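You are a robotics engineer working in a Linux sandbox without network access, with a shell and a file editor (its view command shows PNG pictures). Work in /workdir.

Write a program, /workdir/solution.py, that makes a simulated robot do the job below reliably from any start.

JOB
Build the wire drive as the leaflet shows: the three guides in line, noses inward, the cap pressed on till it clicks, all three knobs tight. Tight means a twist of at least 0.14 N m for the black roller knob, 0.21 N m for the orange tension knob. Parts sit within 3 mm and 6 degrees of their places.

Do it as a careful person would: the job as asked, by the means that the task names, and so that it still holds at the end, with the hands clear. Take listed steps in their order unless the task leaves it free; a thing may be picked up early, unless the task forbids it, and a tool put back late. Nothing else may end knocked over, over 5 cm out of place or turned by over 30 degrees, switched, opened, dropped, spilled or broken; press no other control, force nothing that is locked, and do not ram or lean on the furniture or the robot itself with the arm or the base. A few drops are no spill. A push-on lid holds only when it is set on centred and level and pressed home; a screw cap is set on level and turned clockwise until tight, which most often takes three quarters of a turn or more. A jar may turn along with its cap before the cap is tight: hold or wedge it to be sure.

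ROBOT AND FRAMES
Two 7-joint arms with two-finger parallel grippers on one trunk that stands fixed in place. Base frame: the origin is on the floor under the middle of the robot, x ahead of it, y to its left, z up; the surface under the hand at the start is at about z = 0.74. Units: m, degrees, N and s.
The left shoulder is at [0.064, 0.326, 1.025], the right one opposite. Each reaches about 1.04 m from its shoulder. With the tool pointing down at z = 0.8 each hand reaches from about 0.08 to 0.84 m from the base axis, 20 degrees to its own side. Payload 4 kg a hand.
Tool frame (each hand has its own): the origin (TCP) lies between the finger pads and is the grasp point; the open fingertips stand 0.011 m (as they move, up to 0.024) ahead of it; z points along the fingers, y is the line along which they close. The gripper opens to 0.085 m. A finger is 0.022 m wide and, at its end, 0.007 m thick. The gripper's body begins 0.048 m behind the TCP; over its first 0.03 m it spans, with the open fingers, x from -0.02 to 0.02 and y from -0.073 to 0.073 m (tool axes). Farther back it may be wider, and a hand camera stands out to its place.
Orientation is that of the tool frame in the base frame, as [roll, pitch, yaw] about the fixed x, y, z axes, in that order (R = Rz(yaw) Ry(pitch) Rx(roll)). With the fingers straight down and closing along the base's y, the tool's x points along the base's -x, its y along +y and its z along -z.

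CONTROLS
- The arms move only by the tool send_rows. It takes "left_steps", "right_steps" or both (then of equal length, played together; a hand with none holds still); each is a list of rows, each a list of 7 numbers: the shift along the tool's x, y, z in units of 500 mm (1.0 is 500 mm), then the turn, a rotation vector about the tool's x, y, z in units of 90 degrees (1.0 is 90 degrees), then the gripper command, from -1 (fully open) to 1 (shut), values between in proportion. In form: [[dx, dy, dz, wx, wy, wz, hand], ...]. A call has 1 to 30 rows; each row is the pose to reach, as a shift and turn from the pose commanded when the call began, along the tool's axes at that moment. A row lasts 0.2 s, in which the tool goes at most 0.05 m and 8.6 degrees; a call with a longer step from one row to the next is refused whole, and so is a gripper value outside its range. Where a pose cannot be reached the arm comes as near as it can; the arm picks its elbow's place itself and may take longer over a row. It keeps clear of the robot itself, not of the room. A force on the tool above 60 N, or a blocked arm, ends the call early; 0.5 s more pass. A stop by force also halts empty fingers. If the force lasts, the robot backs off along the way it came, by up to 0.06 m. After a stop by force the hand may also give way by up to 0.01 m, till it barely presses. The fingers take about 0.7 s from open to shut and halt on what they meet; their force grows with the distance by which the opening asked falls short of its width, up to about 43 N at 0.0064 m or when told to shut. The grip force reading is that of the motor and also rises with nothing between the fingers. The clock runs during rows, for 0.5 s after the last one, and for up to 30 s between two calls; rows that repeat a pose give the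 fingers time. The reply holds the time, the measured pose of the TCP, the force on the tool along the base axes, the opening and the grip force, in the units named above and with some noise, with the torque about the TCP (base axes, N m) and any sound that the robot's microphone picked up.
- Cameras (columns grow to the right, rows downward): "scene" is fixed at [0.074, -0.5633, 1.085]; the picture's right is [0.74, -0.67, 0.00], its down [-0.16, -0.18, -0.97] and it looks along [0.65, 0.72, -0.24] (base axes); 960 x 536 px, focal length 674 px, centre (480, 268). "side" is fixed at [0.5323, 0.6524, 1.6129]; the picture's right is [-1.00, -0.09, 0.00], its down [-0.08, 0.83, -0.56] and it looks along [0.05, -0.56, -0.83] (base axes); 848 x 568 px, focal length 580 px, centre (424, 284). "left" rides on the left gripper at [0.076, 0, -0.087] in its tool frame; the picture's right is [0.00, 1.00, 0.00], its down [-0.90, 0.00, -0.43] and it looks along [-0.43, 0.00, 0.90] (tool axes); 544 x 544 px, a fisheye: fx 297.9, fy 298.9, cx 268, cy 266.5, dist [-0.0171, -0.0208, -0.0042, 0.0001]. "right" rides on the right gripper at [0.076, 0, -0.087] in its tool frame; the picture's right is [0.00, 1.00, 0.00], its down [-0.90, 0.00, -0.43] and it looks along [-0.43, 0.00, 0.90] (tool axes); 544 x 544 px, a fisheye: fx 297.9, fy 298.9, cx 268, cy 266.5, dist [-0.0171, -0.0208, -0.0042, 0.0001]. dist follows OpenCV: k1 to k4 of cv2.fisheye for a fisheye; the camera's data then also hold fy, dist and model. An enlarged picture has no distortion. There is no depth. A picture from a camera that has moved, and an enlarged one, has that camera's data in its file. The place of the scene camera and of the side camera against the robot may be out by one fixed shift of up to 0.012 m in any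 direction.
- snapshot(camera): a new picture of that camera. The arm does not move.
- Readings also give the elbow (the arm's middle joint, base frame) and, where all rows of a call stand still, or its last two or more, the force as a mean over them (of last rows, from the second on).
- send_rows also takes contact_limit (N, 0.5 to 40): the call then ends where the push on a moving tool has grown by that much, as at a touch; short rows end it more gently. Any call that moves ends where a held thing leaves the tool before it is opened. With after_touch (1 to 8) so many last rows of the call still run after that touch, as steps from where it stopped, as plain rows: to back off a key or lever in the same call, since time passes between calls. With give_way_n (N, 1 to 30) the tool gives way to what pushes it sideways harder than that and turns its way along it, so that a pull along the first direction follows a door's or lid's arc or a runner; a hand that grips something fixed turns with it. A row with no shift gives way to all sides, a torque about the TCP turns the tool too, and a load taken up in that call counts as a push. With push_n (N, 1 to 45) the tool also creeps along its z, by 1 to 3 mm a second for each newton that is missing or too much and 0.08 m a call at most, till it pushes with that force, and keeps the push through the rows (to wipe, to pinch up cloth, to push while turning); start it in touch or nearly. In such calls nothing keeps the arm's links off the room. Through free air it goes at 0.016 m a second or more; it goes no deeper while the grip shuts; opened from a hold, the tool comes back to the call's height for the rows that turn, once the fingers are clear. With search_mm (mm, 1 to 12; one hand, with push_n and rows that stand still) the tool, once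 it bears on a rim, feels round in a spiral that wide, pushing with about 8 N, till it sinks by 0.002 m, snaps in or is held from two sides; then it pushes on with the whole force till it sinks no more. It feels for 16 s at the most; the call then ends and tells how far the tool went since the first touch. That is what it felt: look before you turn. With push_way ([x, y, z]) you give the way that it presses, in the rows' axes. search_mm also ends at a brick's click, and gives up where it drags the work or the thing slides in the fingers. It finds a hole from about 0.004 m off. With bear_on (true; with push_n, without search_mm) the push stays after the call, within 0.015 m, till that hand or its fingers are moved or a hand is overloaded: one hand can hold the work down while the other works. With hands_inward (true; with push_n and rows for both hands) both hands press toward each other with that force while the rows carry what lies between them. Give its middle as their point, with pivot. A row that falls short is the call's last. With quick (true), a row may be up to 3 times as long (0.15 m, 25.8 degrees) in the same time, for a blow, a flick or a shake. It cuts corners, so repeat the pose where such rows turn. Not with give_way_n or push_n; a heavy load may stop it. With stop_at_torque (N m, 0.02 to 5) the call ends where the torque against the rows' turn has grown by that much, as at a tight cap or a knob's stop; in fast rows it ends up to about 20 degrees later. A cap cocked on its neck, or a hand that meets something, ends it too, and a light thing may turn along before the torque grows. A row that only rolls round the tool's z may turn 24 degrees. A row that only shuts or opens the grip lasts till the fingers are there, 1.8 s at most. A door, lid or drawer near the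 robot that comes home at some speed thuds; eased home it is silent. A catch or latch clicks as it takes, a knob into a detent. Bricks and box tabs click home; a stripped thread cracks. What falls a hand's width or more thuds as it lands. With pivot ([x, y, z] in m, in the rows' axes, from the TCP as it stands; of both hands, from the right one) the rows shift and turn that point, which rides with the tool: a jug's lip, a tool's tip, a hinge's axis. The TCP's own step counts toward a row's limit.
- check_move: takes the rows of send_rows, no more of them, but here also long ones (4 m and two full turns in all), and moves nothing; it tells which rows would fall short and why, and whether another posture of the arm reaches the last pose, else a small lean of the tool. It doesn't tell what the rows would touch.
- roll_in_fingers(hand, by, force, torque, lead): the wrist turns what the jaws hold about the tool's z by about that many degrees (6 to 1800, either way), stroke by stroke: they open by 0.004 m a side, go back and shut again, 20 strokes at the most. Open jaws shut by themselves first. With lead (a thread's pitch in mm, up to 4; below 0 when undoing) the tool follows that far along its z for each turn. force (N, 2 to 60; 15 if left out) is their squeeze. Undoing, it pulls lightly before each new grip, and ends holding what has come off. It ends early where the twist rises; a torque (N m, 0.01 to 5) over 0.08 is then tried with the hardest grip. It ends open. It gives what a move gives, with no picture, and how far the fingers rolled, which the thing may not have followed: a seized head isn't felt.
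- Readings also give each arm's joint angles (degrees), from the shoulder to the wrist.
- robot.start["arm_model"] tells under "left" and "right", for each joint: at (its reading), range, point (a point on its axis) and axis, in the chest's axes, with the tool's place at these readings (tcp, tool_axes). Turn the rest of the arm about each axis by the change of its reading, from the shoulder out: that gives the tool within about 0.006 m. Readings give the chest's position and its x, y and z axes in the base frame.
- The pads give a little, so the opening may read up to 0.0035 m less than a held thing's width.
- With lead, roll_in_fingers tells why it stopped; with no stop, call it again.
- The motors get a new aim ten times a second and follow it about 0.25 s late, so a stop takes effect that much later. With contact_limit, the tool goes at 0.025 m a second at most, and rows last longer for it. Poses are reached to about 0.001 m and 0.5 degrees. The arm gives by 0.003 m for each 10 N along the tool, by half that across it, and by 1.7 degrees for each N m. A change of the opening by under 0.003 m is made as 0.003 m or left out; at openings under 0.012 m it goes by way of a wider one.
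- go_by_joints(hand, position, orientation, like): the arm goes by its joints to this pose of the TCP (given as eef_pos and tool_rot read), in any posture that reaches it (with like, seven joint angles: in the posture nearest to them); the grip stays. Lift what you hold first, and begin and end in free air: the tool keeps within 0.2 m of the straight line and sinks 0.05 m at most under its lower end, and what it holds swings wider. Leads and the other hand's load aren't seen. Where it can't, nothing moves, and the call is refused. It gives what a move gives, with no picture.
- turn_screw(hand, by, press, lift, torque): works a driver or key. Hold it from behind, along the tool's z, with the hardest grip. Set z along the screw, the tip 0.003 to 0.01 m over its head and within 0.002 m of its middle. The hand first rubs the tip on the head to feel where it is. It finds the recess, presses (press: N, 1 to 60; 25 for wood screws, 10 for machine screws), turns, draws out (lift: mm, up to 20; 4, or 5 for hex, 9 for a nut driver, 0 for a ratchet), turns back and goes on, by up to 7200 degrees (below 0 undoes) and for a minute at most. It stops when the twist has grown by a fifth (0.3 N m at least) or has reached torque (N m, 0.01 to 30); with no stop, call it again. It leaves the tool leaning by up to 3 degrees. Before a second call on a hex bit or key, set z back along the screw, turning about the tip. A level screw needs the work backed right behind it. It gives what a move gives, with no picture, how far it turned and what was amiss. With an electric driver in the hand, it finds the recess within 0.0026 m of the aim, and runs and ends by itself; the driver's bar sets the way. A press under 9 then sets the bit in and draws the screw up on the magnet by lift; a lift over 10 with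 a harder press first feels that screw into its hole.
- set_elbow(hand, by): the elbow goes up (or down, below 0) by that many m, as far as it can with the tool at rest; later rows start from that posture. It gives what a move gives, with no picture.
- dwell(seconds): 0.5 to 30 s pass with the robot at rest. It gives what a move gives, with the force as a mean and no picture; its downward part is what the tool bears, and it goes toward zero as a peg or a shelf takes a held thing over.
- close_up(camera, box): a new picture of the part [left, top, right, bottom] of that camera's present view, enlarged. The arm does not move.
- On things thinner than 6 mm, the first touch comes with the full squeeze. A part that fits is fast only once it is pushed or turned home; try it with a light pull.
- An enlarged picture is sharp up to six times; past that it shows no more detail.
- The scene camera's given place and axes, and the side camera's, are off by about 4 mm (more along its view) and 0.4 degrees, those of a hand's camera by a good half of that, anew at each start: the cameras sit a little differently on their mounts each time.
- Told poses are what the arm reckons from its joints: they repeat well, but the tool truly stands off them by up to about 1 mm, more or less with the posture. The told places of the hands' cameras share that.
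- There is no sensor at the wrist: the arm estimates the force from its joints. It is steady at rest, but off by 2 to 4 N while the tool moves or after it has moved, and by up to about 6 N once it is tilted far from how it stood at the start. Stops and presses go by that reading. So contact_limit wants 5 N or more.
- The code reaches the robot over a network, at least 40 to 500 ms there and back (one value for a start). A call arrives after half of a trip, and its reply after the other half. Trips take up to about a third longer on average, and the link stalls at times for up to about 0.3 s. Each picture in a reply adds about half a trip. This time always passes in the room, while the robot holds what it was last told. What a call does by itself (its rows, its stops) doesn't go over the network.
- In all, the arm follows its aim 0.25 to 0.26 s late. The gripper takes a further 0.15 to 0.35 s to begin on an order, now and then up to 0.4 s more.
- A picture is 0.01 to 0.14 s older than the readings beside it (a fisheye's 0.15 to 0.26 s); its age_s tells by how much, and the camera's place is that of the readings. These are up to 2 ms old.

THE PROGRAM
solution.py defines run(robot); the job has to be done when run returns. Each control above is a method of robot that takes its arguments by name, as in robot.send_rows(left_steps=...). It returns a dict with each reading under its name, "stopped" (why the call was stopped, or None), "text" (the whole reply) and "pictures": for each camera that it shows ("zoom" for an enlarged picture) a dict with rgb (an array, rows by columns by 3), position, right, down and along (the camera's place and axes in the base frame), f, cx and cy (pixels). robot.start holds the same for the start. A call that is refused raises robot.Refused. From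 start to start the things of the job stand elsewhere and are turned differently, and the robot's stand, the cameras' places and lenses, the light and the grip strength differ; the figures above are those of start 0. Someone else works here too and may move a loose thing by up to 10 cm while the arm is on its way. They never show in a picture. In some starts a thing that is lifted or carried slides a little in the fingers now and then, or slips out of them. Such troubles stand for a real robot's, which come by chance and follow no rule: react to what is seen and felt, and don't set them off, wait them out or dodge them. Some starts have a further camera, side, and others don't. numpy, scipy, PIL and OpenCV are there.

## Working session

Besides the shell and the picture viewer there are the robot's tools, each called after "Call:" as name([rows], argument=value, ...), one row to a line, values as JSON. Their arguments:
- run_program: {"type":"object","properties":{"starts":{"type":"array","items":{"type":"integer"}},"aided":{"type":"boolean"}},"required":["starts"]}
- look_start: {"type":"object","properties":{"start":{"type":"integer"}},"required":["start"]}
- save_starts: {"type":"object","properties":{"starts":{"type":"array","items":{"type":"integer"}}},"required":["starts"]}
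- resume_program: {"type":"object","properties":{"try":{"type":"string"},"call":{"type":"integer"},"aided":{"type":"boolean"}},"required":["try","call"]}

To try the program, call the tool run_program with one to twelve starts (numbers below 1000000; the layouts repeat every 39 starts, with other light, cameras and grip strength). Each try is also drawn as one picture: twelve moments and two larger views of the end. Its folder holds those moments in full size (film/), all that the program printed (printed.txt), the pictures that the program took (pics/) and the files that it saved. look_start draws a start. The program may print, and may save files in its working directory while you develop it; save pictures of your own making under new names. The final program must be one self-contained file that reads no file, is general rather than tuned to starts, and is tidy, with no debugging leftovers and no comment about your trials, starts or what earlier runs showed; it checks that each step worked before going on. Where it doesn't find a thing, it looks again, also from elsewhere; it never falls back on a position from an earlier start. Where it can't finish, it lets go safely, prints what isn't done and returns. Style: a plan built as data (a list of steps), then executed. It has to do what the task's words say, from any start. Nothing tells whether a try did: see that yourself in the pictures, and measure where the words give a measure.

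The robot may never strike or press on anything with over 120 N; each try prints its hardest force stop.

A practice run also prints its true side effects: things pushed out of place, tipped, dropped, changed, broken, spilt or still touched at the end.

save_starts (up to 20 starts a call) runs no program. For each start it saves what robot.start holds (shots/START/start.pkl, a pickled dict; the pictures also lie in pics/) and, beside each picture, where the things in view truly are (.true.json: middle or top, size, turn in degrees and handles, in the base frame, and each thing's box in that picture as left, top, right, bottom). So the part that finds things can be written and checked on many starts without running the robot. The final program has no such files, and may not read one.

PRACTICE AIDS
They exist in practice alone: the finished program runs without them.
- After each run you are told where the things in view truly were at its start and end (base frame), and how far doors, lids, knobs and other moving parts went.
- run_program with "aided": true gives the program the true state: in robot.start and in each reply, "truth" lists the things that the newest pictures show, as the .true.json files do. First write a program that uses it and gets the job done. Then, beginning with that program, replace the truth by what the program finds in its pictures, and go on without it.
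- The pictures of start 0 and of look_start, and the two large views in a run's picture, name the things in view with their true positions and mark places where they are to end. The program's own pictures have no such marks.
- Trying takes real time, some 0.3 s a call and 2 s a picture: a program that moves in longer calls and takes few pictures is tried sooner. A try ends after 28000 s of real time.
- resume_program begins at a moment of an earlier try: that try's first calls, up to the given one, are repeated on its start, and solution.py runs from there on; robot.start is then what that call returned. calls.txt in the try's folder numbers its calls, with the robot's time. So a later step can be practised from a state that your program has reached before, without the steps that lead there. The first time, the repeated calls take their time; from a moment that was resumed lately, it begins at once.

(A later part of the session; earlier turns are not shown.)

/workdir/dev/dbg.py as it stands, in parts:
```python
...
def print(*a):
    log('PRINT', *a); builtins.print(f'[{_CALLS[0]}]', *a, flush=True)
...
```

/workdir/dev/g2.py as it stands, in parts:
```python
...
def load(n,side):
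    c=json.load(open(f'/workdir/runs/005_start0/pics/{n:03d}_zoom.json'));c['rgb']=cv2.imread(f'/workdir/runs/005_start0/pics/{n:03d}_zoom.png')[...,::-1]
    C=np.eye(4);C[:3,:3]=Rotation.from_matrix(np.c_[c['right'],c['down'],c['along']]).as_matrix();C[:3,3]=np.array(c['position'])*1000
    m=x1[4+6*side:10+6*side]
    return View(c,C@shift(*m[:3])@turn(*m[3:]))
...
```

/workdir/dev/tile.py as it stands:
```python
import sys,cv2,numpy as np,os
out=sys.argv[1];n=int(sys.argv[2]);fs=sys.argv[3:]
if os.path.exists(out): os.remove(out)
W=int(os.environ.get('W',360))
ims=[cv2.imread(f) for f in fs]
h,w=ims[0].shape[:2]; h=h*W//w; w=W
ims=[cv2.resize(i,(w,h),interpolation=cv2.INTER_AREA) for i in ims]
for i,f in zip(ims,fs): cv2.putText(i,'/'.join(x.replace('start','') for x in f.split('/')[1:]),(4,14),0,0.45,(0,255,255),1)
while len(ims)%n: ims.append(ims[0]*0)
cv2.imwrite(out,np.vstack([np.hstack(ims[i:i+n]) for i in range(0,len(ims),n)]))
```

View /workdir/start0/pics/000_side.png

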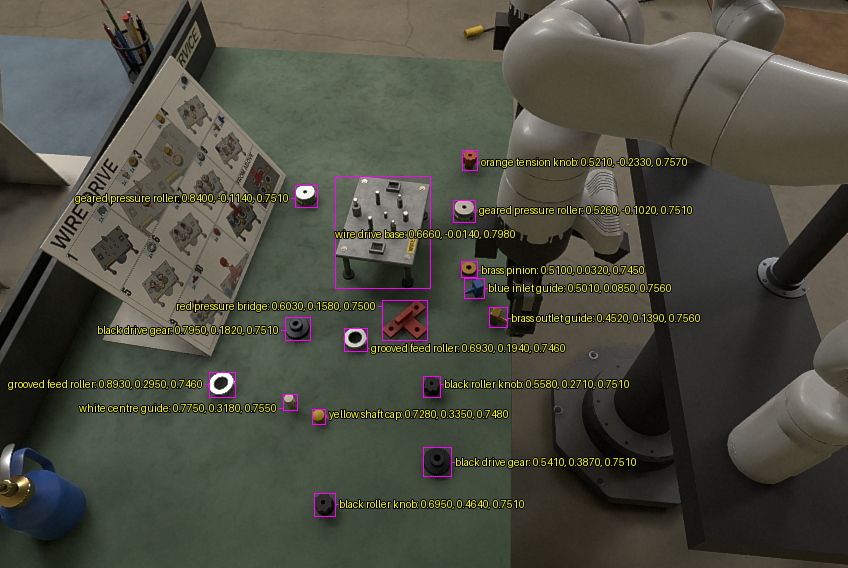

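```bash
cd /workdir && ls runs/014_start4 | head -30; ls runs/014_start4/film; sed -n 1,140p runs/014_start4/log.txt | cut -c1-260
```

```text
calls.txt
film
film.png
log.txt
pics
printed.txt
solution.py
v0008_id.jpg
v0009_id.jpg
v0016_id.jpg
v0017_id.jpg
v0022_base.jpg
v0023_id.jpg
v0025_id.jpg
v0026_id.jpg
v0027_id.jpg
v0032_id.jpg
v0036_id.jpg
v0040_id.jpg
v0044_id.jpg
v0049_id.jpg
v0050_id.jpg
v0061_id.jpg
v0108_take.jpg
v0116_take.jpg
v0121_base.jpg
v0122_hold.jpg
v0126_hold.jpg
v0129_check_seat.jpg
v0136_take.jpg
00_0s.png
01_39s.png
02_77s.png
03_123s.png
04_178s.png
05_252s.png
06_393s.png
07_544s.png
08_863s.png
09_1025s.png
10_1200s.png
11_1407s.png
[1 4s]   call go_by_joints heard None None {} [ 502.1  209.2 1038.5] [ 14.9  21.1  -0.1  81.6  -0.2  77.2 150.3] 
[8 16s]   identify [325.68 126.9 ] 320.0 [ 0.06 -0.28] none [(' inlet guide', 0.44, 179), ('outlet guide', 0.44, 179)] v0008_id
[9 16s]   identify [329.4   83.65] 252.0 [ 0.03 -0.16] none [(' inlet guide', 0.49, 201), ('outlet guide', 0.49, 201)] v0009_id
[10 16s]   identify [386.6  364.72] 676.0 [ 0.17 -0.99] NEW yellow shaft cap [('ow shaft cap', 0.91, 97), ('outlet guide', 0.34, 179)] 
[11 16s]   identify [414.61 220.34] 404.0 [ 0.04 -0.22] NEW white centre guide [('centre guide', 0.75, 128), (' inlet guide', 0.22, 184)] 
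[12 16s]   identify [427.96 -42.06] 940.0 [ 0.22 -0.69] NEW brass pinion [('brass pinion', 0.76, 139), (' roller knob', 0.44, 167)] 
[13 16s]   identify [445.98 288.48] 516.0 [ 0.05 -0.18] NEW black roller knob [(' roller knob', 0.75, 165), ('centre guide', 0.29, 124)] 
[14 16s]   identify [517.51 257.51] 896.0 [ 0.05 -0.22] NEW grooved feed roller [(' feed roller', 0.86, 322), ('ssure roller', 0.44, 379)] 
[15 16s]   identify [548.35 373.01] 1064.0 [ 0.01 -0.07] NEW black drive gear [('k drive gear', 0.49, 344), ('ow shaft cap', 0.33, 96)] 
[16 16s]   identify [564.12 -25.28] 324.0 [-0.19 -0.58] none [('outlet guide', 0.33, 196), ('centre guide', 0.34, 124)] v0016_id
[17 16s]   identify [591.28   8.69] 1564.0 [-0.14 -0.54] none [('ow shaft cap', 0.13, 97), ('tension knob', 0.04, 102)] v0017_id
[18 16s]   identify [610.48 165.54] 744.0 [ 0.02 -0.14] NEW grooved feed roller [(' feed roller', 0.92, 317), ('ssure roller', 0.56, 377)] 
[19 16s]   identify [691.61 216.95] 1024.0 [-0.   -0.05] NEW black drive gear [('k drive gear', 0.61, 344), ('centre guide', 0.48, 126)] 
[19 16s] SCAN ((570, 190),) 8 False
[22 36s]   base <genexpr> 0.05 [ 1.41  0.21 -0.49  0.24  0.12 -2.62] v0022_base
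[22 36s]   base <genexpr> 0.07 [ -6.55 -10.34  -3.33   0.28  -0.35  -0.83] v0022_base
[22 36s]   base <genexpr> 0.53 [ 2.7  -4.34 -1.39 -0.29  0.15  2.73] v0022_base
[22 36s]   base <genexpr> 0.05 [ 5.42 -0.25 -7.83  0.92 -0.24  5.11] v0022_base
[23 36s]   identify [650.66  20.7 ] 1312.0 [-0.12 -0.54] none [('tension knob', 0.07, 107), ('ow shaft cap', 0.04, 96)] v0023_id
[24 36s]   identify [708.   352.54] 508.0 [ 0.03 -0.2 ] NEW black roller knob [(' roller knob', 0.79, 165), (' inlet guide', 0.26, 159)] 
[25 36s]   identify [827.97 175.28] 244.0 [ 0.07 -0.19] none [(' inlet guide', 0.35, 194), ('outlet guide', 0.35, 194)] v0025_id
[26 36s]   identify [613.86  27.09] 176.0 [-0.09 -0.41] none [('ow shaft cap', 0.11, 97), ('tension knob', 0.06, 111)] v0026_id
[27 36s]   identify [665.15  32.49] 632.0 [-0.12 -0.46] none [('ow shaft cap', 0.1, 96), ('tension knob', 0.09, 107)] v0027_id
[27 36s] SCAN ((800, 200),) 9 False
[32 53s]   identify [826.46 173.62] 192.0 [ 0.07 -0.19] none [(' inlet guide', 0.35, 192), ('outlet guide', 0.35, 192)] v0032_id
[32 53s] SCAN ((800, 470),) 9 False
[36 58s]   identify [324.11 287.27] 804.0 [ 0.08 -0.41] none [(' inlet guide', 0.27, 174), ('outlet guide', 0.27, 174)] v0036_id
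[36 58s] SCAN ((550, 470),) 9 False
[40 65s]   identify [323.4   -4.57] 788.0 [ 0.04 -0.2 ] none [(' inlet guide', 0.43, 180), ('outlet guide', 0.43, 180)] v0040_id
[41 65s]   identify [ 503.38 -117.72] 1300.0 [ 0.05 -0.15] NEW geared pressure roller [('ssure roller', 0.62, 377), (' feed roller', 0.29, 323)] 
[42 65s]   identify [ 522.6 -220.5] 816.0 [ 0.16 -0.8 ] NEW brass outlet guide [('outlet guide', 0.8, 193), ('centre guide', 0.43, 124)] 
[43 65s]   identify [ 582.83 -203.57] 616.0 [ 0.65 -0.41] NEW orange tension knob [('tension knob', 0.89, 97), (' roller knob', 0.41, 165)] 
[44 65s]   identify [623.45  26.77] 188.0 [-0.16 -0.53] none [('ow shaft cap', 0.09, 86), ('tension knob', 0.04, 79)] v0044_id
[44 65s] SCAN ((570, -50),) 12 False
[49 79s]   identify [623.35  23.65] 184.0 [-0.12 -0.52] none [('ow shaft cap', 0.14, 82), ('tension knob', 0.06, 89)] v0049_id
[50 79s]   identify [671.03  32.51] 140.0 [-0.13 -0.45] none [('ow shaft cap', 0.12, 93), ('tension knob', 0.07, 89)] v0050_id
[50 79s] SCAN ((760, -50),) 12 False
[59 96s]   identify [ 538.53 -357.27] 3784.0 [ 0.98 -0.27] NEW red pressure bridge [('ssure bridge', 0.86, 535), ('tension knob', 0.2, 112)] 
[60 96s]   identify [ 647.68 -284.07] 900.0 [-0.35  0.35] NEW blue inlet guide [(' inlet guide', 0.83, 193), ('centre guide', 0.35, 125)] 
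[61 96s]   identify [ 795.51 -228.7 ] 228.0 [ 0.09 -0.17] none [(' inlet guide', 0.33, 198), ('outlet guide', 0.33, 198)] v0061_id
[61 96s] SCAN ((790, -320),) 14 False
[65 107s]   identify [ 419.75 -311.93] 1492.0 [ 0.11 -0.18] NEW geared pressure roller [('ssure roller', 0.67, 379), (' feed roller', 0.31, 324)] 
[65 107s] SCAN ((550, -320),) 15 True
[68 117s]   base calibrate 0.71 [ 2.56 -0.55  0.99 -0.11 -0.1   0.22] 
[73 125s]   base calibrate 0.75 [ 1.25  1.93  0.67 -0.16  0.04  0.21] 
[76 128s]   base calibrate 0.72 [ 1.39  2.11  1.04  0.   -0.14  0.19] 
[81 136s]   base calibrate 0.77 [-0.65  0.32  0.84 -0.1  -0.    0.33] 
[81 136s] CAL right [-0.97  1.49  0.96  0.04 -0.02  0.01]
[88 150s]   base calibrate 0.76 [-0.13 -1.55 -2.73 -0.42 -0.02 -0.02] 
[95 160s]   base calibrate 0.68 [-1.64  0.14 -2.08 -0.27  0.07 -0.22] 
[98 163s]   base calibrate 0.64 [-1.49  0.07 -2.5  -0.46  0.1  -0.08] 
[103 171s]   base calibrate 0.66 [ 0.41  1.09 -2.16 -0.04  0.14 -0.17] 
[103 171s] CAL left [ 1.05  0.14 -2.37  0.09  0.06  0.31]
[103 171s] TAKE brass pinion [426.52 -44.69] 0.89 left 0 Grip(heading=0, width=27, tips=2.5) rolls -114.4 -120.45
[108 178s]   take brass pinion 0.75 139 [ 1.16 -0.56  0.   -0.    0.   -0.28] depth -0.39 v0108_take
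[110 181s]   move {'contact_limit': 8} [-0.18  0.45 -0.37 -0.01  0.32 -0.1 ] [0.  0.4 1.3] 
[116 187s]   take brass pinion 0.59 131 [-0.24 -0.22 -0.   -0.    0.   -0.52] depth 0.02 v0116_take
[116 187s]   gripped 26.6 28.0 [-0.05  0.24  0.13  0.13  0.16  0.52] ('true', array([-0.13, -0.64, 21.3 ]), 0)
[121 195s]   base sight_base 0.7 [-0.13  0.11 -0.    0.    0.    0.01] v0121_base
[122 195s]   hold-fit [0.01 0.01 0.08 0.03 0.34 0.08] depth -0.64 0.52 26.6 v0122_hold ('true', array([-0.02, -0.4 , 21.1 ]), 0)
[125 201s]   move {'contact_limit': 10} [ 0.05  0.11  2.14 -0.11  0.08 -0.02] [-1.9  1.6  4.9] 
[126 201s]   hold-fit [ 0.01  0.03  0.06 -0.01  0.33  0.12] depth -0.32 0.5 26.6 v0126_hold ('true', array([ 0.14, -0.34, 21.3 ]), 0)
[129 206s]   check_seat brass pinion 0.68 128 [ 0.03  0.16  0.   -0.    0.   -0.23] depth -0.63 v0129_check_seat
[129 206s] TAKE white centre guide [417.22 218.66] 1.06 right 0 Grip(heading=90, width=14, tips=13) rolls -13.64 -21.97
[136 221s]   take white centre guide 0.85 123 [ 0.91  0.82 -0.    0.    0.    1.9 ] depth 0.7 v0136_take
[138 225s]   move {'contact_limit': 8} [ 0.27  0.02 -0.09  0.   -0.14  0.11] [-0.7 -0.7  2. ] 
[144 230s]   take white centre guide 0.67 108 [-0.    0.34 -0.   -0.   -0.   -5.02] depth -0.12 v0144_take
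[144 230s]   gripped 14.0 28.1 [-0.27 -0.26  0.01 -0.02 -0.08  5.02] ('true', array([ 0.67,  0.14, 22.2 ]), 0)
[148 237s]   base sight_base 0.73 [ 0.13 -0.06  0.   -0.   -0.    0.38] v0148_base
[149 237s]   hold-fit [-0.02  0.26  0.2  -0.6  -0.02 -0.02] depth 0.92 0.68 14.0 v0149_hold ('true', array([ 0.45,  0.32, 22.1 ]), 0)
[152 242s]   move {'contact_limit': 10} [ 0.4   0.26  2.14  0.03 -0.01  0.01] [-1.3 -1.5  4.4] 
[153 242s]   hold-fit [-0.02  0.13  0.11 -0.29 -0.27  0.09] depth 0.7 0.68 14.0 v0153_hold ('true', array([ 0.38,  0.05, 22.2 ]), 0)
[156 246s]   check_seat white centre guide 0.8 123 [ 0.43  0.19 -0.    0.    0.    2.34] depth 0.61 v0156_check_seat
[156 246s] TAKE yellow shaft cap [385.38 364.46] 0.94 left 0 Grip(heading=0, width=18, tips=4) rolls -36.04 -35.78
[163 258s]   take yellow shaft cap 0.93 95 [ 0.17  2.1  -0.    0.    0.    0.  ] depth 0.61 v0163_take
[165 262s]   move {'contact_limit': 8} [-0.45  0.44 -0.71 -0.22  0.01 -0.  ] [ 0.6 -0.5  0.1] 
[171 267s]   take yellow shaft cap 0.83 83 [-0.24  0.3  -0.    0.    0.    0.  ] depth 3.73 v0171_take
[171 267s]   gripped 17.6 27.8 [-0.26 -0.29  0.39 -0.14 -0.25 -0.  ] ('true', array([-1.02,  0.21, 20.5 ]), 0)
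[175 274s]   base sight_base 0.7 [-0.18 -0.37  0.   -0.   -0.   -0.44] v0175_base
[176 274s]   hold-fit [-0.08  0.03 -0.09 -0.08 -1.41  0.03] depth 4.17 0.85 17.6 v0176_hold ('true', array([-1.27,  0.08, 21.3 ]), 0)
[182 282s]   move {'contact_limit': 10} [ 0.37 -0.44  0.64 -0.01  0.16 -0.03] [ 1.2 -1.   0.9] 
[183 282s]   hold-fit [-0.07  0.01  0.01 -0.09 -1.22  0.02] depth 3.83 0.85 17.6 v0183_hold ('true', array([-1.16, -0.47, 21.  ]), 0)
[186 286s]   check_seat yellow shaft cap 0.84 96 [-0.26  0.02  0.    0.    0.   -0.  ] depth -0.03 v0186_check_seat
[194 300s]   base sight_base 0.76 [ 0.31  0.3  -0.   -0.    0.    0.54] v0194_base
[194 300s] REACH press right 0 0.51
[197 308s]   call send_rows heard snap None {} [645.9 -26.6 867.8] [ 23.4  57.7 -11.3  46.7   9.9  75.9 -18.9] 
[197 308s]   move {'contact_limit': 34} [ 0.17  0.5  14.03  0.2  -0.37 -0.06] [-5.7 -2.1 18.6] 
[198 309s] TAKE black drive gear [547.29 375.31] 3.36 left 10 Grip(heading=0, width=22, tips=12.5) rolls -35.83 36.89
[202 317s]   call set_elbow heard None None {} [330.8 478.5 999.9] [ 13.6   3.2  45.3 113.2  -2.5  64.6  39.8] 
[205 322s]   take black drive gear 0.53 342 [ 1.88  2.81 -0.   -0.   -0.   -0.25] depth 1.28 v0205_take
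[207 325s]   move {'contact_limit': 8} [-0.72 -0.01 -0.7   0.4   0.14  0.21] [ 1.  -1.  -0.1] 
[213 331s]   take black drive gear 0.58 277 [-0.61  0.52 -0.   -0.   -0.   -0.39] depth 0.87 v0213_take
[213 331s]   gripped 22.0 27.7 [-0.06 -0.6   0.4  -0.27  0.25  0.39] ('true', array([ 0.67,  0.18, 27.06]), 0)
[217 338s]   base sight_base 0.67 [-0.23  0.41 -0.   -0.   -0.   -0.43] v0217_base
[218 338s]   hold-fit [-0.1   0.09  0.73 -0.27  0.89 -0.01] depth -0.37 0.54 22.0 v0218_hold ('true', array([ 0.91, -0.58, 28.2 ]), 0)
[224 348s]   move {'contact_limit': 10} [ 0.06  0.15  2.14  0.08 -0.23  0.14] [ 4.3 -0.2  3.6] 
[225 348s]   hold-fit [-0.07 -0.01  0.42 -0.06  0.51  0.17] depth 0.2 0.52 22.0 v0225_hold ('true', array([ 1.18, -0.27, 27.17]), 0)
[228 353s]   check_seat black drive gear 0.61 342 [-0.02  0.08 -0.    0.   -0.    0.21] depth 0.76 v0228_check_seat
[228 353s] TAKE black drive gear [692.35 217.06] 0.01 left 0 Grip(heading=0, width=22, tips=12.5) rolls 37.38 36.43
[231 358s]   take black drive gear 0.59 343 [ 3.68  1.25 -0.   -0.   -0.   -0.62] depth 1.74 v0231_take
[233 361s]   move {'contact_limit': 8} [-0.44 -0.51  0.44 -0.13  0.27 -0.23] [ 2.2 -0.3 -0.3] 
[239 367s]   take black drive gear 0.67 260 [ 0.61  0.48 -0.    0.   -0.   -0.16] depth 0.5 v0239_take
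[239 367s]   gripped 21.6 28.2 [-0.1   0.88 -0.66 -0.19  0.09  0.16] ('true', array([ 1.17, -0.26, 24.8 ]), 0)
[243 373s]   base sight_base 0.72 [ 0.2  -0.61  0.   -0.   -0.   -0.07] v0243_base
[244 373s]   hold-fit [ 0.01  0.12  0.23 -0.22  0.62 -0.02] depth -0.17 0.57 21.6 v0244_hold ('true', array([ 0.38,  0.77, 23.8 ]), 0)
[250 383s]   move {'contact_limit': 10} [-0.05  0.31  2.14  0.1  -0.01  0.07] [ 2.9 -0.5  4.6] 
[251 383s]   hold-fit [ 0.    0.12  0.2  -0.17  0.52 -0.19] depth -0.14 0.55 21.6 v0251_hold ('true', array([ 0.09,  0.56, 24.8 ]), 0)
[254 387s]   check_seat black drive gear 0.59 340 [-0.21 -0.11 -0.    0.   -0.    0.41] depth 1.33 v0254_check_seat
[254 387s] TAKE grooved feed roller [515.84 258.49] 5.74 left 10 Grip(heading=0, width=38, tips=2.5) rolls 32.95 36.38
[257 393s]   take grooved feed roller 0.82 317 [ 1.39  1.3  -0.   -0.    0.    0.  ] depth 2.11 v0257_take
[259 397s]   move {'contact_limit': 8} [ 0.59  0.26 -0.21 -0.29  0.21 -0.04] [ 1.  -2.4  0.8] 
[262 400s]   take grooved feed roller 0.84 307 [ 0.08  0.13 -0.   -0.    0.    0.  ] depth 1.59 v0262_take
[262 400s]   gripped 37.1 27.5 [-0.13  0.16  0.19 -0.09 -0.08 -0.  ] ('true', array([ 3.12,  0.25, 20.87]), 0)
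[269 409s]   base sight_base 0.72 [-0.32  0.73 -0.   -0.   -0.   -0.  ] v0269_base
[270 409s]   hold-fit [-0.03  0.01 -0.    0.14 -0.07  0.03] depth 1.37 0.78 37.1 v0270_hold ('true', array([ 2.7 ,  0.23, 20.44]), 0)
[276 418s]   move {'contact_limit': 10} [-0.21  0.15  2.04  0.04 -0.11 -0.25] [1.4 0.6 5. ] 
[277 418s]   hold-fit [-0.03 -0.01 -0.03  0.13 -0.26  0.02] depth 1.5 0.84 37.1 v0277_hold ('true', array([ 2.4 , -0.28, 20.65]), 0)
[280 422s]   check_seat grooved feed roller 0.81 317 [-0.34  0.14 -0.   -0.    0.   -0.  ] depth 1.72 v0280_check_seat
[280 422s] TAKE grooved feed roller [609.85 165.05] 0.91 left 0 Grip(heading=0, width=38, tips=2.5) rolls 36.7 16.35
[285 428s]   take grooved feed roller 0.8 321 [ 3.04  0.62 -0.   -0.    0.   -0.  ] depth 0.15 v0285_take
[287 432s]   move {'contact_limit': 8} [-0.6  -0.07  0.86  0.12  0.26  0.2 ] [ 3.1  0.4 -0.4] 
[290 435s]   take grooved feed roller 0.85 289 [-0.08  0.14 -0.   -0.    0.    0.  ] depth 1.74 v0290_take
[290 435s]   gripped 36.4 28.2 [-0.04  0.04 -0.54 -0.15  0.29  0.  ] ('true', array([-0.02,  0.38, 18.6 ]), 0)
[294 441s]   base sight_base 0.68 [ 0.13 -0.51  0.   -0.    0.    0.05] v0294_base
[295 441s]   hold-fit [-0.03  0.03  0.05 -0.12  0.08 -0.  ] depth 1.59 0.74 36.4 v0295_hold ('true', array([ 0.33,  0.36, 18.4 ]), 0)
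[301 450s]   move {'contact_limit': 10} [-0.46 -0.4   2.34 -0.12  0.3   0.28] [-0.1  1.1  4.9] 
[302 450s]   hold-fit [-0.03  0.03  0.01 -0.08 -0.09 -0.  ] depth 1.59 0.72 36.4 v0302_hold ('true', array([ 0.08,  0.  , 18.8 ]), 0)
[305 453s]   check_seat grooved feed roller 0.74 320 [-0.43 -0.33 -0.   -0.    0.    0.  ] depth 1.83 v0305_check_seat
[305 453s] TAKE black roller knob [446.18 287.01] 3.9 right 10 Grip(heading=22.5, width=25.5, tips=12) rolls -1.53 77.22
[313 470s]   take black roller knob 0.86 159 [ 0.88  1.57 -0.   -0.    0.   -0.58] depth 0.0 v0313_take
[315 474s]   move {'contact_limit': 8} [-0.6   0.04 -0.22 -0.08  0.06 -0.07] [-1.1 -1.1  0.6] 
[321 479s]   take black roller knob 0.82 158 [-0.19 -0.67 -0.   -0.    0.    0.36] depth 0.55 v0321_take
[321 479s]   gripped 25.9 27.9 [ 0.41 -0.34  0.18 -0.27 -0.12 -0.36] ('true', array([ 1.39, -0.24, 25.25]), 0)
[321 479s] SET DOWN [392.61  -5.6  776.42]
[325 491s]   move {'contact_limit': 8} [ 0.79 -0.2   2.08 -0.05 -0.13  0.07] [-0.9  0.1  1.1] stopped in row 12 (right hand): the force on the tool change
[327 494s] TAKE black roller knob [391.34  -0.74] 0.48 right 0 Grip(heading=22.5, width=25.5, tips=12) rolls -19.36 89.95
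[328 497s]   call set_elbow heard None None {} [392.9  -5.8 821.7] [ 30.6  36.5 -10.5 103.6  -5.6  38.   80.5] 
[332 504s]   take black roller knob 0.83 161 [-0.01 -0.05 -0.    0.    0.    0.23] depth 0.65 v0332_take
[334 508s]   move {'contact_limit': 8} [-0.03  0.5  -0.47  0.18  0.09  0.02] [ 0.6  0.5 -0.5] 
[340 514s]   take black roller knob 0.82 161 [-0.27 -0.44 -0.    0.    0.    0.02] depth 0.43 v0340_take
```

```bash
cd /workdir && ls runs/014_start1/pics | head -20; cat runs/014_start1/pics/$(ls runs/014_start1/pics | grep json | sed -n 12p); echo; head -20 runs/014_start1/calls.txt | cut -c1-200; grep -h "centre guide" runs/014_start*/log.txt | grep -v "identify.*none" | grep -E "NEW white|take white|check_seat white" | cut -c1-200 | head -60
```

```text
000_left.json
000_left.png
000_right.json
000_right.png
000_scene.json
000_scene.png
000_side.json
000_side.png
008_left.json
008_left.png
009_zoom.json
009_zoom.png
011_zoom.json
011_zoom.png
012_zoom.json
012_zoom.png
013_zoom.json
013_zoom.png
014_zoom.json
014_zoom.png
{"position": [0.5691, 0.1903, 1.0875], "right": [-0.2602, -0.9656, 0.0001], "down": [-0.8717, 0.2349, 0.4302], "along": [-0.4153, 0.1119, -0.9028], "f": 1649.5, "cx": 302.2, "cy": 707.3, "age_s": 0.222}
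1 4.6 s send_rows
2 5.8 s send_rows
3 11.2 s send_rows
4 13.7 s send_rows
5 14.8 s send_rows
6 15.2 s snapshot
7 17.4 s close_up
8 18.8 s close_up
9 19.9 s close_up
10 21.3 s close_up
11 23.0 s close_up
12 24.7 s close_up
13 25.9 s close_up
14 27.6 s close_up
15 29.2 s close_up
16 31.0 s close_up
17 32.9 s close_up
18 37.1 s send_rows
19 38.4 s send_rows
20 38.8 s snapshot
[25 38s]   identify [774.81 325.74] 364.0 [ 0.08 -0.17] NEW white centre guide [('centre guide', 0.63, 124), ('ow shaft cap', 0.36, 96)] 
[125 188s]   take white centre guide 0.54 124 [ 0.42 -5.68 -0.   -0.    0.    0.1 ] depth 0.16 v0125_take
[133 197s]   take white centre guide 0.72 103 [-0.11  1.2  -0.    0.    0.    7.98] depth 0.54 v0133_take
[148 214s]   check_seat white centre guide 0.86 123 [-0.14 -0.24 -0.    0.    0.   -0.71] depth 0.68 v0148_check_seat
[13 15s]   identify [509.7  211.67] 268.0 [ 0.11 -0.21] NEW white centre guide [('centre guide', 0.65, 133), ('ow shaft cap', 0.51, 95)] 
[123 222s]   take white centre guide 0.71 124 [-0.73 -0.85 -0.   -0.    0.   -4.95] depth 0.13 v0123_take
[131 232s]   take white centre guide 0.68 114 [ 0.19 -0.06  0.    0.   -0.    6.85] depth -0.18 v0131_take
[146 253s]   check_seat white centre guide 0.66 123 [ 0.38 -0.09 -0.   -0.    0.   -0.54] depth 0.72 v0146_check_seat
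[23 39s]   identify [625.47 -32.63] 396.0 [ 0.08 -0.23] NEW white centre guide [('centre guide', 0.86, 124), (' inlet guide', 0.44, 200)] 
[210 355s]   take white centre guide 0.85 121 [ 0.17 -3.26  0.   -0.    0.   -3.02] depth -0.22 v0210_take
[218 365s]   take white centre guide 0.69 96 [ 0.32 -0.61 -0.    0.    0.    1.07] depth 0.8 v0218_take
[233 384s]   check_seat white centre guide 0.85 123 [ 0.34  0.01 -0.   -0.    0.   -0.03] depth 0.57 v0233_check_seat
[14 14s]   identify [659.43 429.4 ] 280.0 [ 0.08 -0.21] NEW white centre guide [('centre guide', 0.79, 124), (' inlet guide', 0.35, 180)] 
[114 189s]   take white centre guide 0.63 124 [ 1.84 -1.88 -0.   -0.   -0.    5.99] depth 0.34 v0114_take
[122 199s]   take white centre guide 0.52 97 [ 0.22  1.45 -0.   -0.    0.    0.16] depth 0.96 v0122_take
[135 216s]   check_seat white centre guide 0.74 123 [ 0.43 -0.1  -0.    0.   -0.    0.57] depth 1.25 v0135_check_seat
[29 38s]   identify [850.31 300.51] 332.0 [ 0.09 -0.2 ] NEW white centre guide [('centre guide', 0.85, 125), (' inlet guide', 0.35, 201)] 
[137 200s]   take white centre guide 0.59 134 [-0.25  1.82 -0.   -0.    0.   -0.26] depth -0.04 v0137_take
[144 208s]   take white centre guide 0.64 101 [ 0.18 -0.05 -0.    0.    0.   -6.  ] depth 2.32 v0144_take
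[154 228s]   take white centre guide 0.8 123 [ 1.2  -1.6  -0.   -0.    0.    5.19] depth 0.92 v0154_take
[162 236s]   take white centre guide 0.4 98 [-0.84 -0.53  0.    0.   -0.   -8.13] depth -0.07 v0162_take
[177 253s]   check_seat white centre guide 0.6 123 [-0.03  0.55 -0.   -0.    0.   -1.09] depth 1.36 v0177_check_seat
[13 15s]   identify [592.83 417.38] 580.0 [ 0.08 -0.17] NEW white centre guide [('centre guide', 0.75, 124), (' inlet guide', 0.39, 198)] 
[120 195s]   take white centre guide 0.68 123 [-1.32  3.07 -0.   -0.    0.   -6.03] depth 0.57 v0120_take
[128 204s]   take white centre guide 0.34 124 [-0.08 -0.53 -0.   -0.    0.    0.05] depth 1.19 v0128_take
[143 224s]   identify [590.87 414.7 ] 284.0 [ 0.08 -0.18] NEW white centre guide [('centre guide', 0.66, 134), ('ow shaft cap', 0.43, 96)] 
[148 238s]   take white centre guide 0.7 123 [ 0.53 -0.37 -0.    0.    0.    0.01] depth 1.09 v0148_take
[156 247s]   take white centre guide 0.65 123 [ 0.04 -0.45 -0.    0.   -0.   -6.05] depth 1.65 v0156_take
[170 266s]   identify [590.42 414.99] 284.0 [ 0.08 -0.17] NEW white centre guide [('centre guide', 0.66, 134), ('ow shaft cap', 0.42, 96)] 
[175 277s]   take white centre guide 0.71 123 [ 0.47 -0.72 -0.    0.    0.   -0.02] depth 0.76 v0175_take
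[183 286s]   take white centre guide 0.63 123 [-0.23  0.6  -0.    0.    0.   -6.59] depth 1.01 v0183_take
[199 309s]   identify [590.63 414.48] 268.0 [ 0.08 -0.17] NEW white centre guide [('centre guide', 0.67, 134), ('ow shaft cap', 0.42, 96)] 
[206 326s]   take white centre guide 0.72 123 [ 0.91 -0.13 -0.    0.    0.   -6.21] depth 0.95 v0206_take
[213 334s]   take white centre guide 0.66 124 [-0.   -0.14 -0.    0.    0.   -0.26] depth 1.01 v0213_take
[228 356s]   identify [590.25 414.53] 256.0 [ 0.08 -0.17] NEW white centre guide [('centre guide', 0.66, 134), ('ow shaft cap', 0.42, 96)] 
[231 367s]   take white centre guide 0.71 123 [ 0.79 -0.52 -0.    0.   -0.   -0.  ] depth 0.87 v0231_take
[239 376s]   take white centre guide 0.65 123 [ 0.08 -0.43 -0.    0.    0.   -5.88] depth 1.35 v0239_take
[255 396s]   identify [589.44 414.54] 284.0 [ 0.09 -0.17] NEW white centre guide [('centre guide', 0.66, 134), ('ow shaft cap', 0.41, 96)] 
[258 408s]   take white centre guide 0.72 123 [ 0.73 -0.44 -0.    0.   -0.   -6.21] depth 0.9 v0258_take
[263 414s]   take white centre guide 0.66 124 [ 0.02 -0.05 -0.    0.    0.   -0.3 ] depth 1.13 v0263_take
[280 437s]   identify [588.94 414.78] 288.0 [ 0.08 -0.18] NEW white centre guide [('centre guide', 0.67, 134), ('ow shaft cap', 0.42, 96)] 
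[283 448s]   take white centre guide 0.71 123 [ 0.86 -0.39 -0.    0.    0.   -6.23] depth 0.4 v0283_take
[291 457s]   take white centre guide 0.67 124 [ 0.17 -1.09 -0.    0.    0.   -0.51] depth 1.56 v0291_take
[306 479s]   identify [588.81 414.14] 276.0 [ 0.08 -0.17] NEW white centre guide [('centre guide', 0.66, 134), ('ow shaft cap', 0.43, 96)] 
[309 491s]   take white centre guide 0.71 123 [ 0.44 -0.38 -0.    0.    0.    0.04] depth 0.89 v0309_take
[317 500s]   take white centre guide 0.63 123 [-0.03 -0.18 -0.    0.   -0.    0.06] depth 1.49 v0317_take
[22 36s]   identify [786.71 237.51] 260.0 [ 0.08 -0.2 ] NEW white centre guide [('centre guide', 0.66, 138), ('ow shaft cap', 0.43, 94)] 
[132 211s]   take white centre guide 0.69 123 [-0.99  2.21  0.    0.    0.    0.  ] depth -0.29 v0132_take
[140 220s]   take white centre guide 0.67 123 [-0.19  0.03 -0.   -0.    0.   -5.91] depth 0.93 v0140_take
[155 238s]   identify [785.34 239.44] 244.0 [ 0.08 -0.19] NEW white centre guide [('centre guide', 0.66, 134), ('ow shaft cap', 0.38, 94)] 
[159 246s]   take white centre guide 0.65 138 [ 0.11  0.28 -0.   -0.    0.   -5.54] depth 0.38 v0159_take
[167 256s]   take white centre guide 0.77 101 [-0.53 -0.02 -0.   -0.    0.   -6.  ] depth 0.96 v0167_take
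[184 276s]   check_seat white centre guide 0.54 139 [-0.08  0.46 -0.    0.    0.    0.15] depth 0.71 v0184_check_seat
[10 16s]   identify [412.8  126.28] 400.0 [ 0.07 -0.17] NEW white centre guide [('centre guide', 0.68, 124), ('ow shaft cap', 0.41, 96)] 
[141 197s]   take white centre guide 0.78 124 [-0.1   0.99 -0.   -0.    0.   -5.89] depth 0.12 v0141_take
[149 205s]   take white centre guide 0.62 124 [-0.37  0.22  0.    0.    0.   -6.07] depth -0.01 v0149_take
[165 222s]   identify [411.7 126.5] 400.0 [ 0.07 -0.17] NEW white centre guide [('centre guide', 0.7, 123), (' inlet guide', 0.36, 199)] 
[168 229s]   take white centre guide 0.75 124 [-0.02  0.48  0.   -0.    0.   -6.12] depth -0.6 v0168_take
[176 238s]   take white centre guide 0.43 124 [ 0.41 -0.   -0.    0.    0.   -6.16] depth 0.32 v0176_take
[190 254s]   identify [411.36 126.32] 400.0 [ 0.07 -0.17] NEW white centre guide [('centre guide', 0.67, 123), (' inlet guide', 0.36, 199)] 
```

```bash
cd /workdir && python3 -c "
import pickle
T=pickle.load(open('truth0.pkl','rb')); print(len(T)); print(T[0][:3])"; cat runs/014_start1/printed.txt | tail -30 | cut -c1-400; ls shots | tr '\n' ' '
```

```text
20
[{'name': 'wire drive base', 'centre': [0.666, -0.014, 0.798], 'size': [0.19, 0.135, 0.117], 'yaw': -94.0, 'tilt': 0, 'foot_top_z': [0.74, 0.857], 'box': [247, 286, 374, 401]}, {'name': 'brass pinion', 'centre': [0.51, 0.032, 0.745], 'size': [0.027, 0.027, 0.01], 'yaw': -146.0, 'tilt': 0, 'foot_top_z': [0.74, 0.75], 'box': [337, 223, 360, 246]}, {'name': 'white centre guide', 'centre': [0.775, 0.318, 0.755], 'size': [0.021, 0.014, 0.03], 'yaw': 168.0, 'tilt': 0, 'foot_top_z': [0.74, 0.77], 'box': [450, 352, 464, 368]}]
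[587] The wire drive is built.
real 928 cpu 61
0 1 10 11 12 13 14 15 16 17 18 19 2 3 4 5 6 7 8 9 
```

```bash
cd /workdir && ls runs/014_start1/pics | grep png | tr '\n' ' ' | cut -c1-1500; echo; W=330 python3 dev/tile.py /tmp/a.png 4 runs/014_start1/v0123_take.jpg runs/014_start1/v0131_take.jpg runs/014_start1/v0146_check_seat.jpg runs/014_start14/v0114_take.jpg runs/014_start14/v0122_take.jpg runs/014_start14/v0135_check_seat.jpg runs/014_start17/v0154_take.jpg runs/014_start17/v0162_take.jpg runs/014_start17/v0177_check_seat.jpg runs/014_start18/v0148_take.jpg runs/014_start18/v0156_take.jpg runs/014_start0/v0125_take.jpg
```

```text
000_left.png 000_right.png 000_scene.png 000_side.png 008_left.png 009_zoom.png 011_zoom.png 012_zoom.png 013_zoom.png 014_zoom.png 016_zoom.png 017_zoom.png 018_zoom.png 019_zoom.png 021_zoom.png 022_zoom.png 026_left.png 027_zoom.png 028_zoom.png 029_zoom.png 031_zoom.png 036_left.png 037_zoom.png 038_zoom.png 043_left.png 044_zoom.png 045_zoom.png 051_left.png 052_zoom.png 053_zoom.png 055_zoom.png 056_zoom.png 062_left.png 063_zoom.png 071_right.png 072_zoom.png 076_right.png 080_zoom.png 086_zoom.png 089_zoom.png 096_zoom.png 106_zoom.png 112_zoom.png 116_zoom.png 121_zoom.png 124_zoom.png 134_zoom.png 138_zoom.png 139_zoom.png 145_zoom.png 148_zoom.png 152_zoom.png 161_zoom.png 165_zoom.png 166_zoom.png 174_zoom.png 177_zoom.png 181_zoom.png 189_zoom.png 194_zoom.png 195_zoom.png 202_zoom.png 206_zoom.png 210_zoom.png 222_zoom.png 227_zoom.png 232_zoom.png 233_zoom.png 240_zoom.png 244_zoom.png 247_zoom.png 256_zoom.png 262_zoom.png 263_zoom.png 271_zoom.png 274_zoom.png 277_zoom.png 285_zoom.png 292_zoom.png 293_zoom.png 300_zoom.png 304_zoom.png 309_zoom.png 317_zoom.png 322_zoom.png 323_zoom.png 330_zoom.png 333_zoom.png 338_zoom.png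 346_zoom.png 350_zoom.png 351_zoom.png 359_zoom.png 363_zoom.png 367_zoom.png 384_zoom.png 388_zoom.png 393_zoom.png 401_zoom.png 405_zoom.png 406_zoom.png 414_zoom.png 418_zoom.png 422_zoom.png 437_zoom.png 441_zoom.png 445_zoom.png 454_zoom.png 461_zoom.png 462_zoom.png 469_zoom.png 472_zoom.png 480_zoom.png 488_zoom.png 493_zoom.png 4
```

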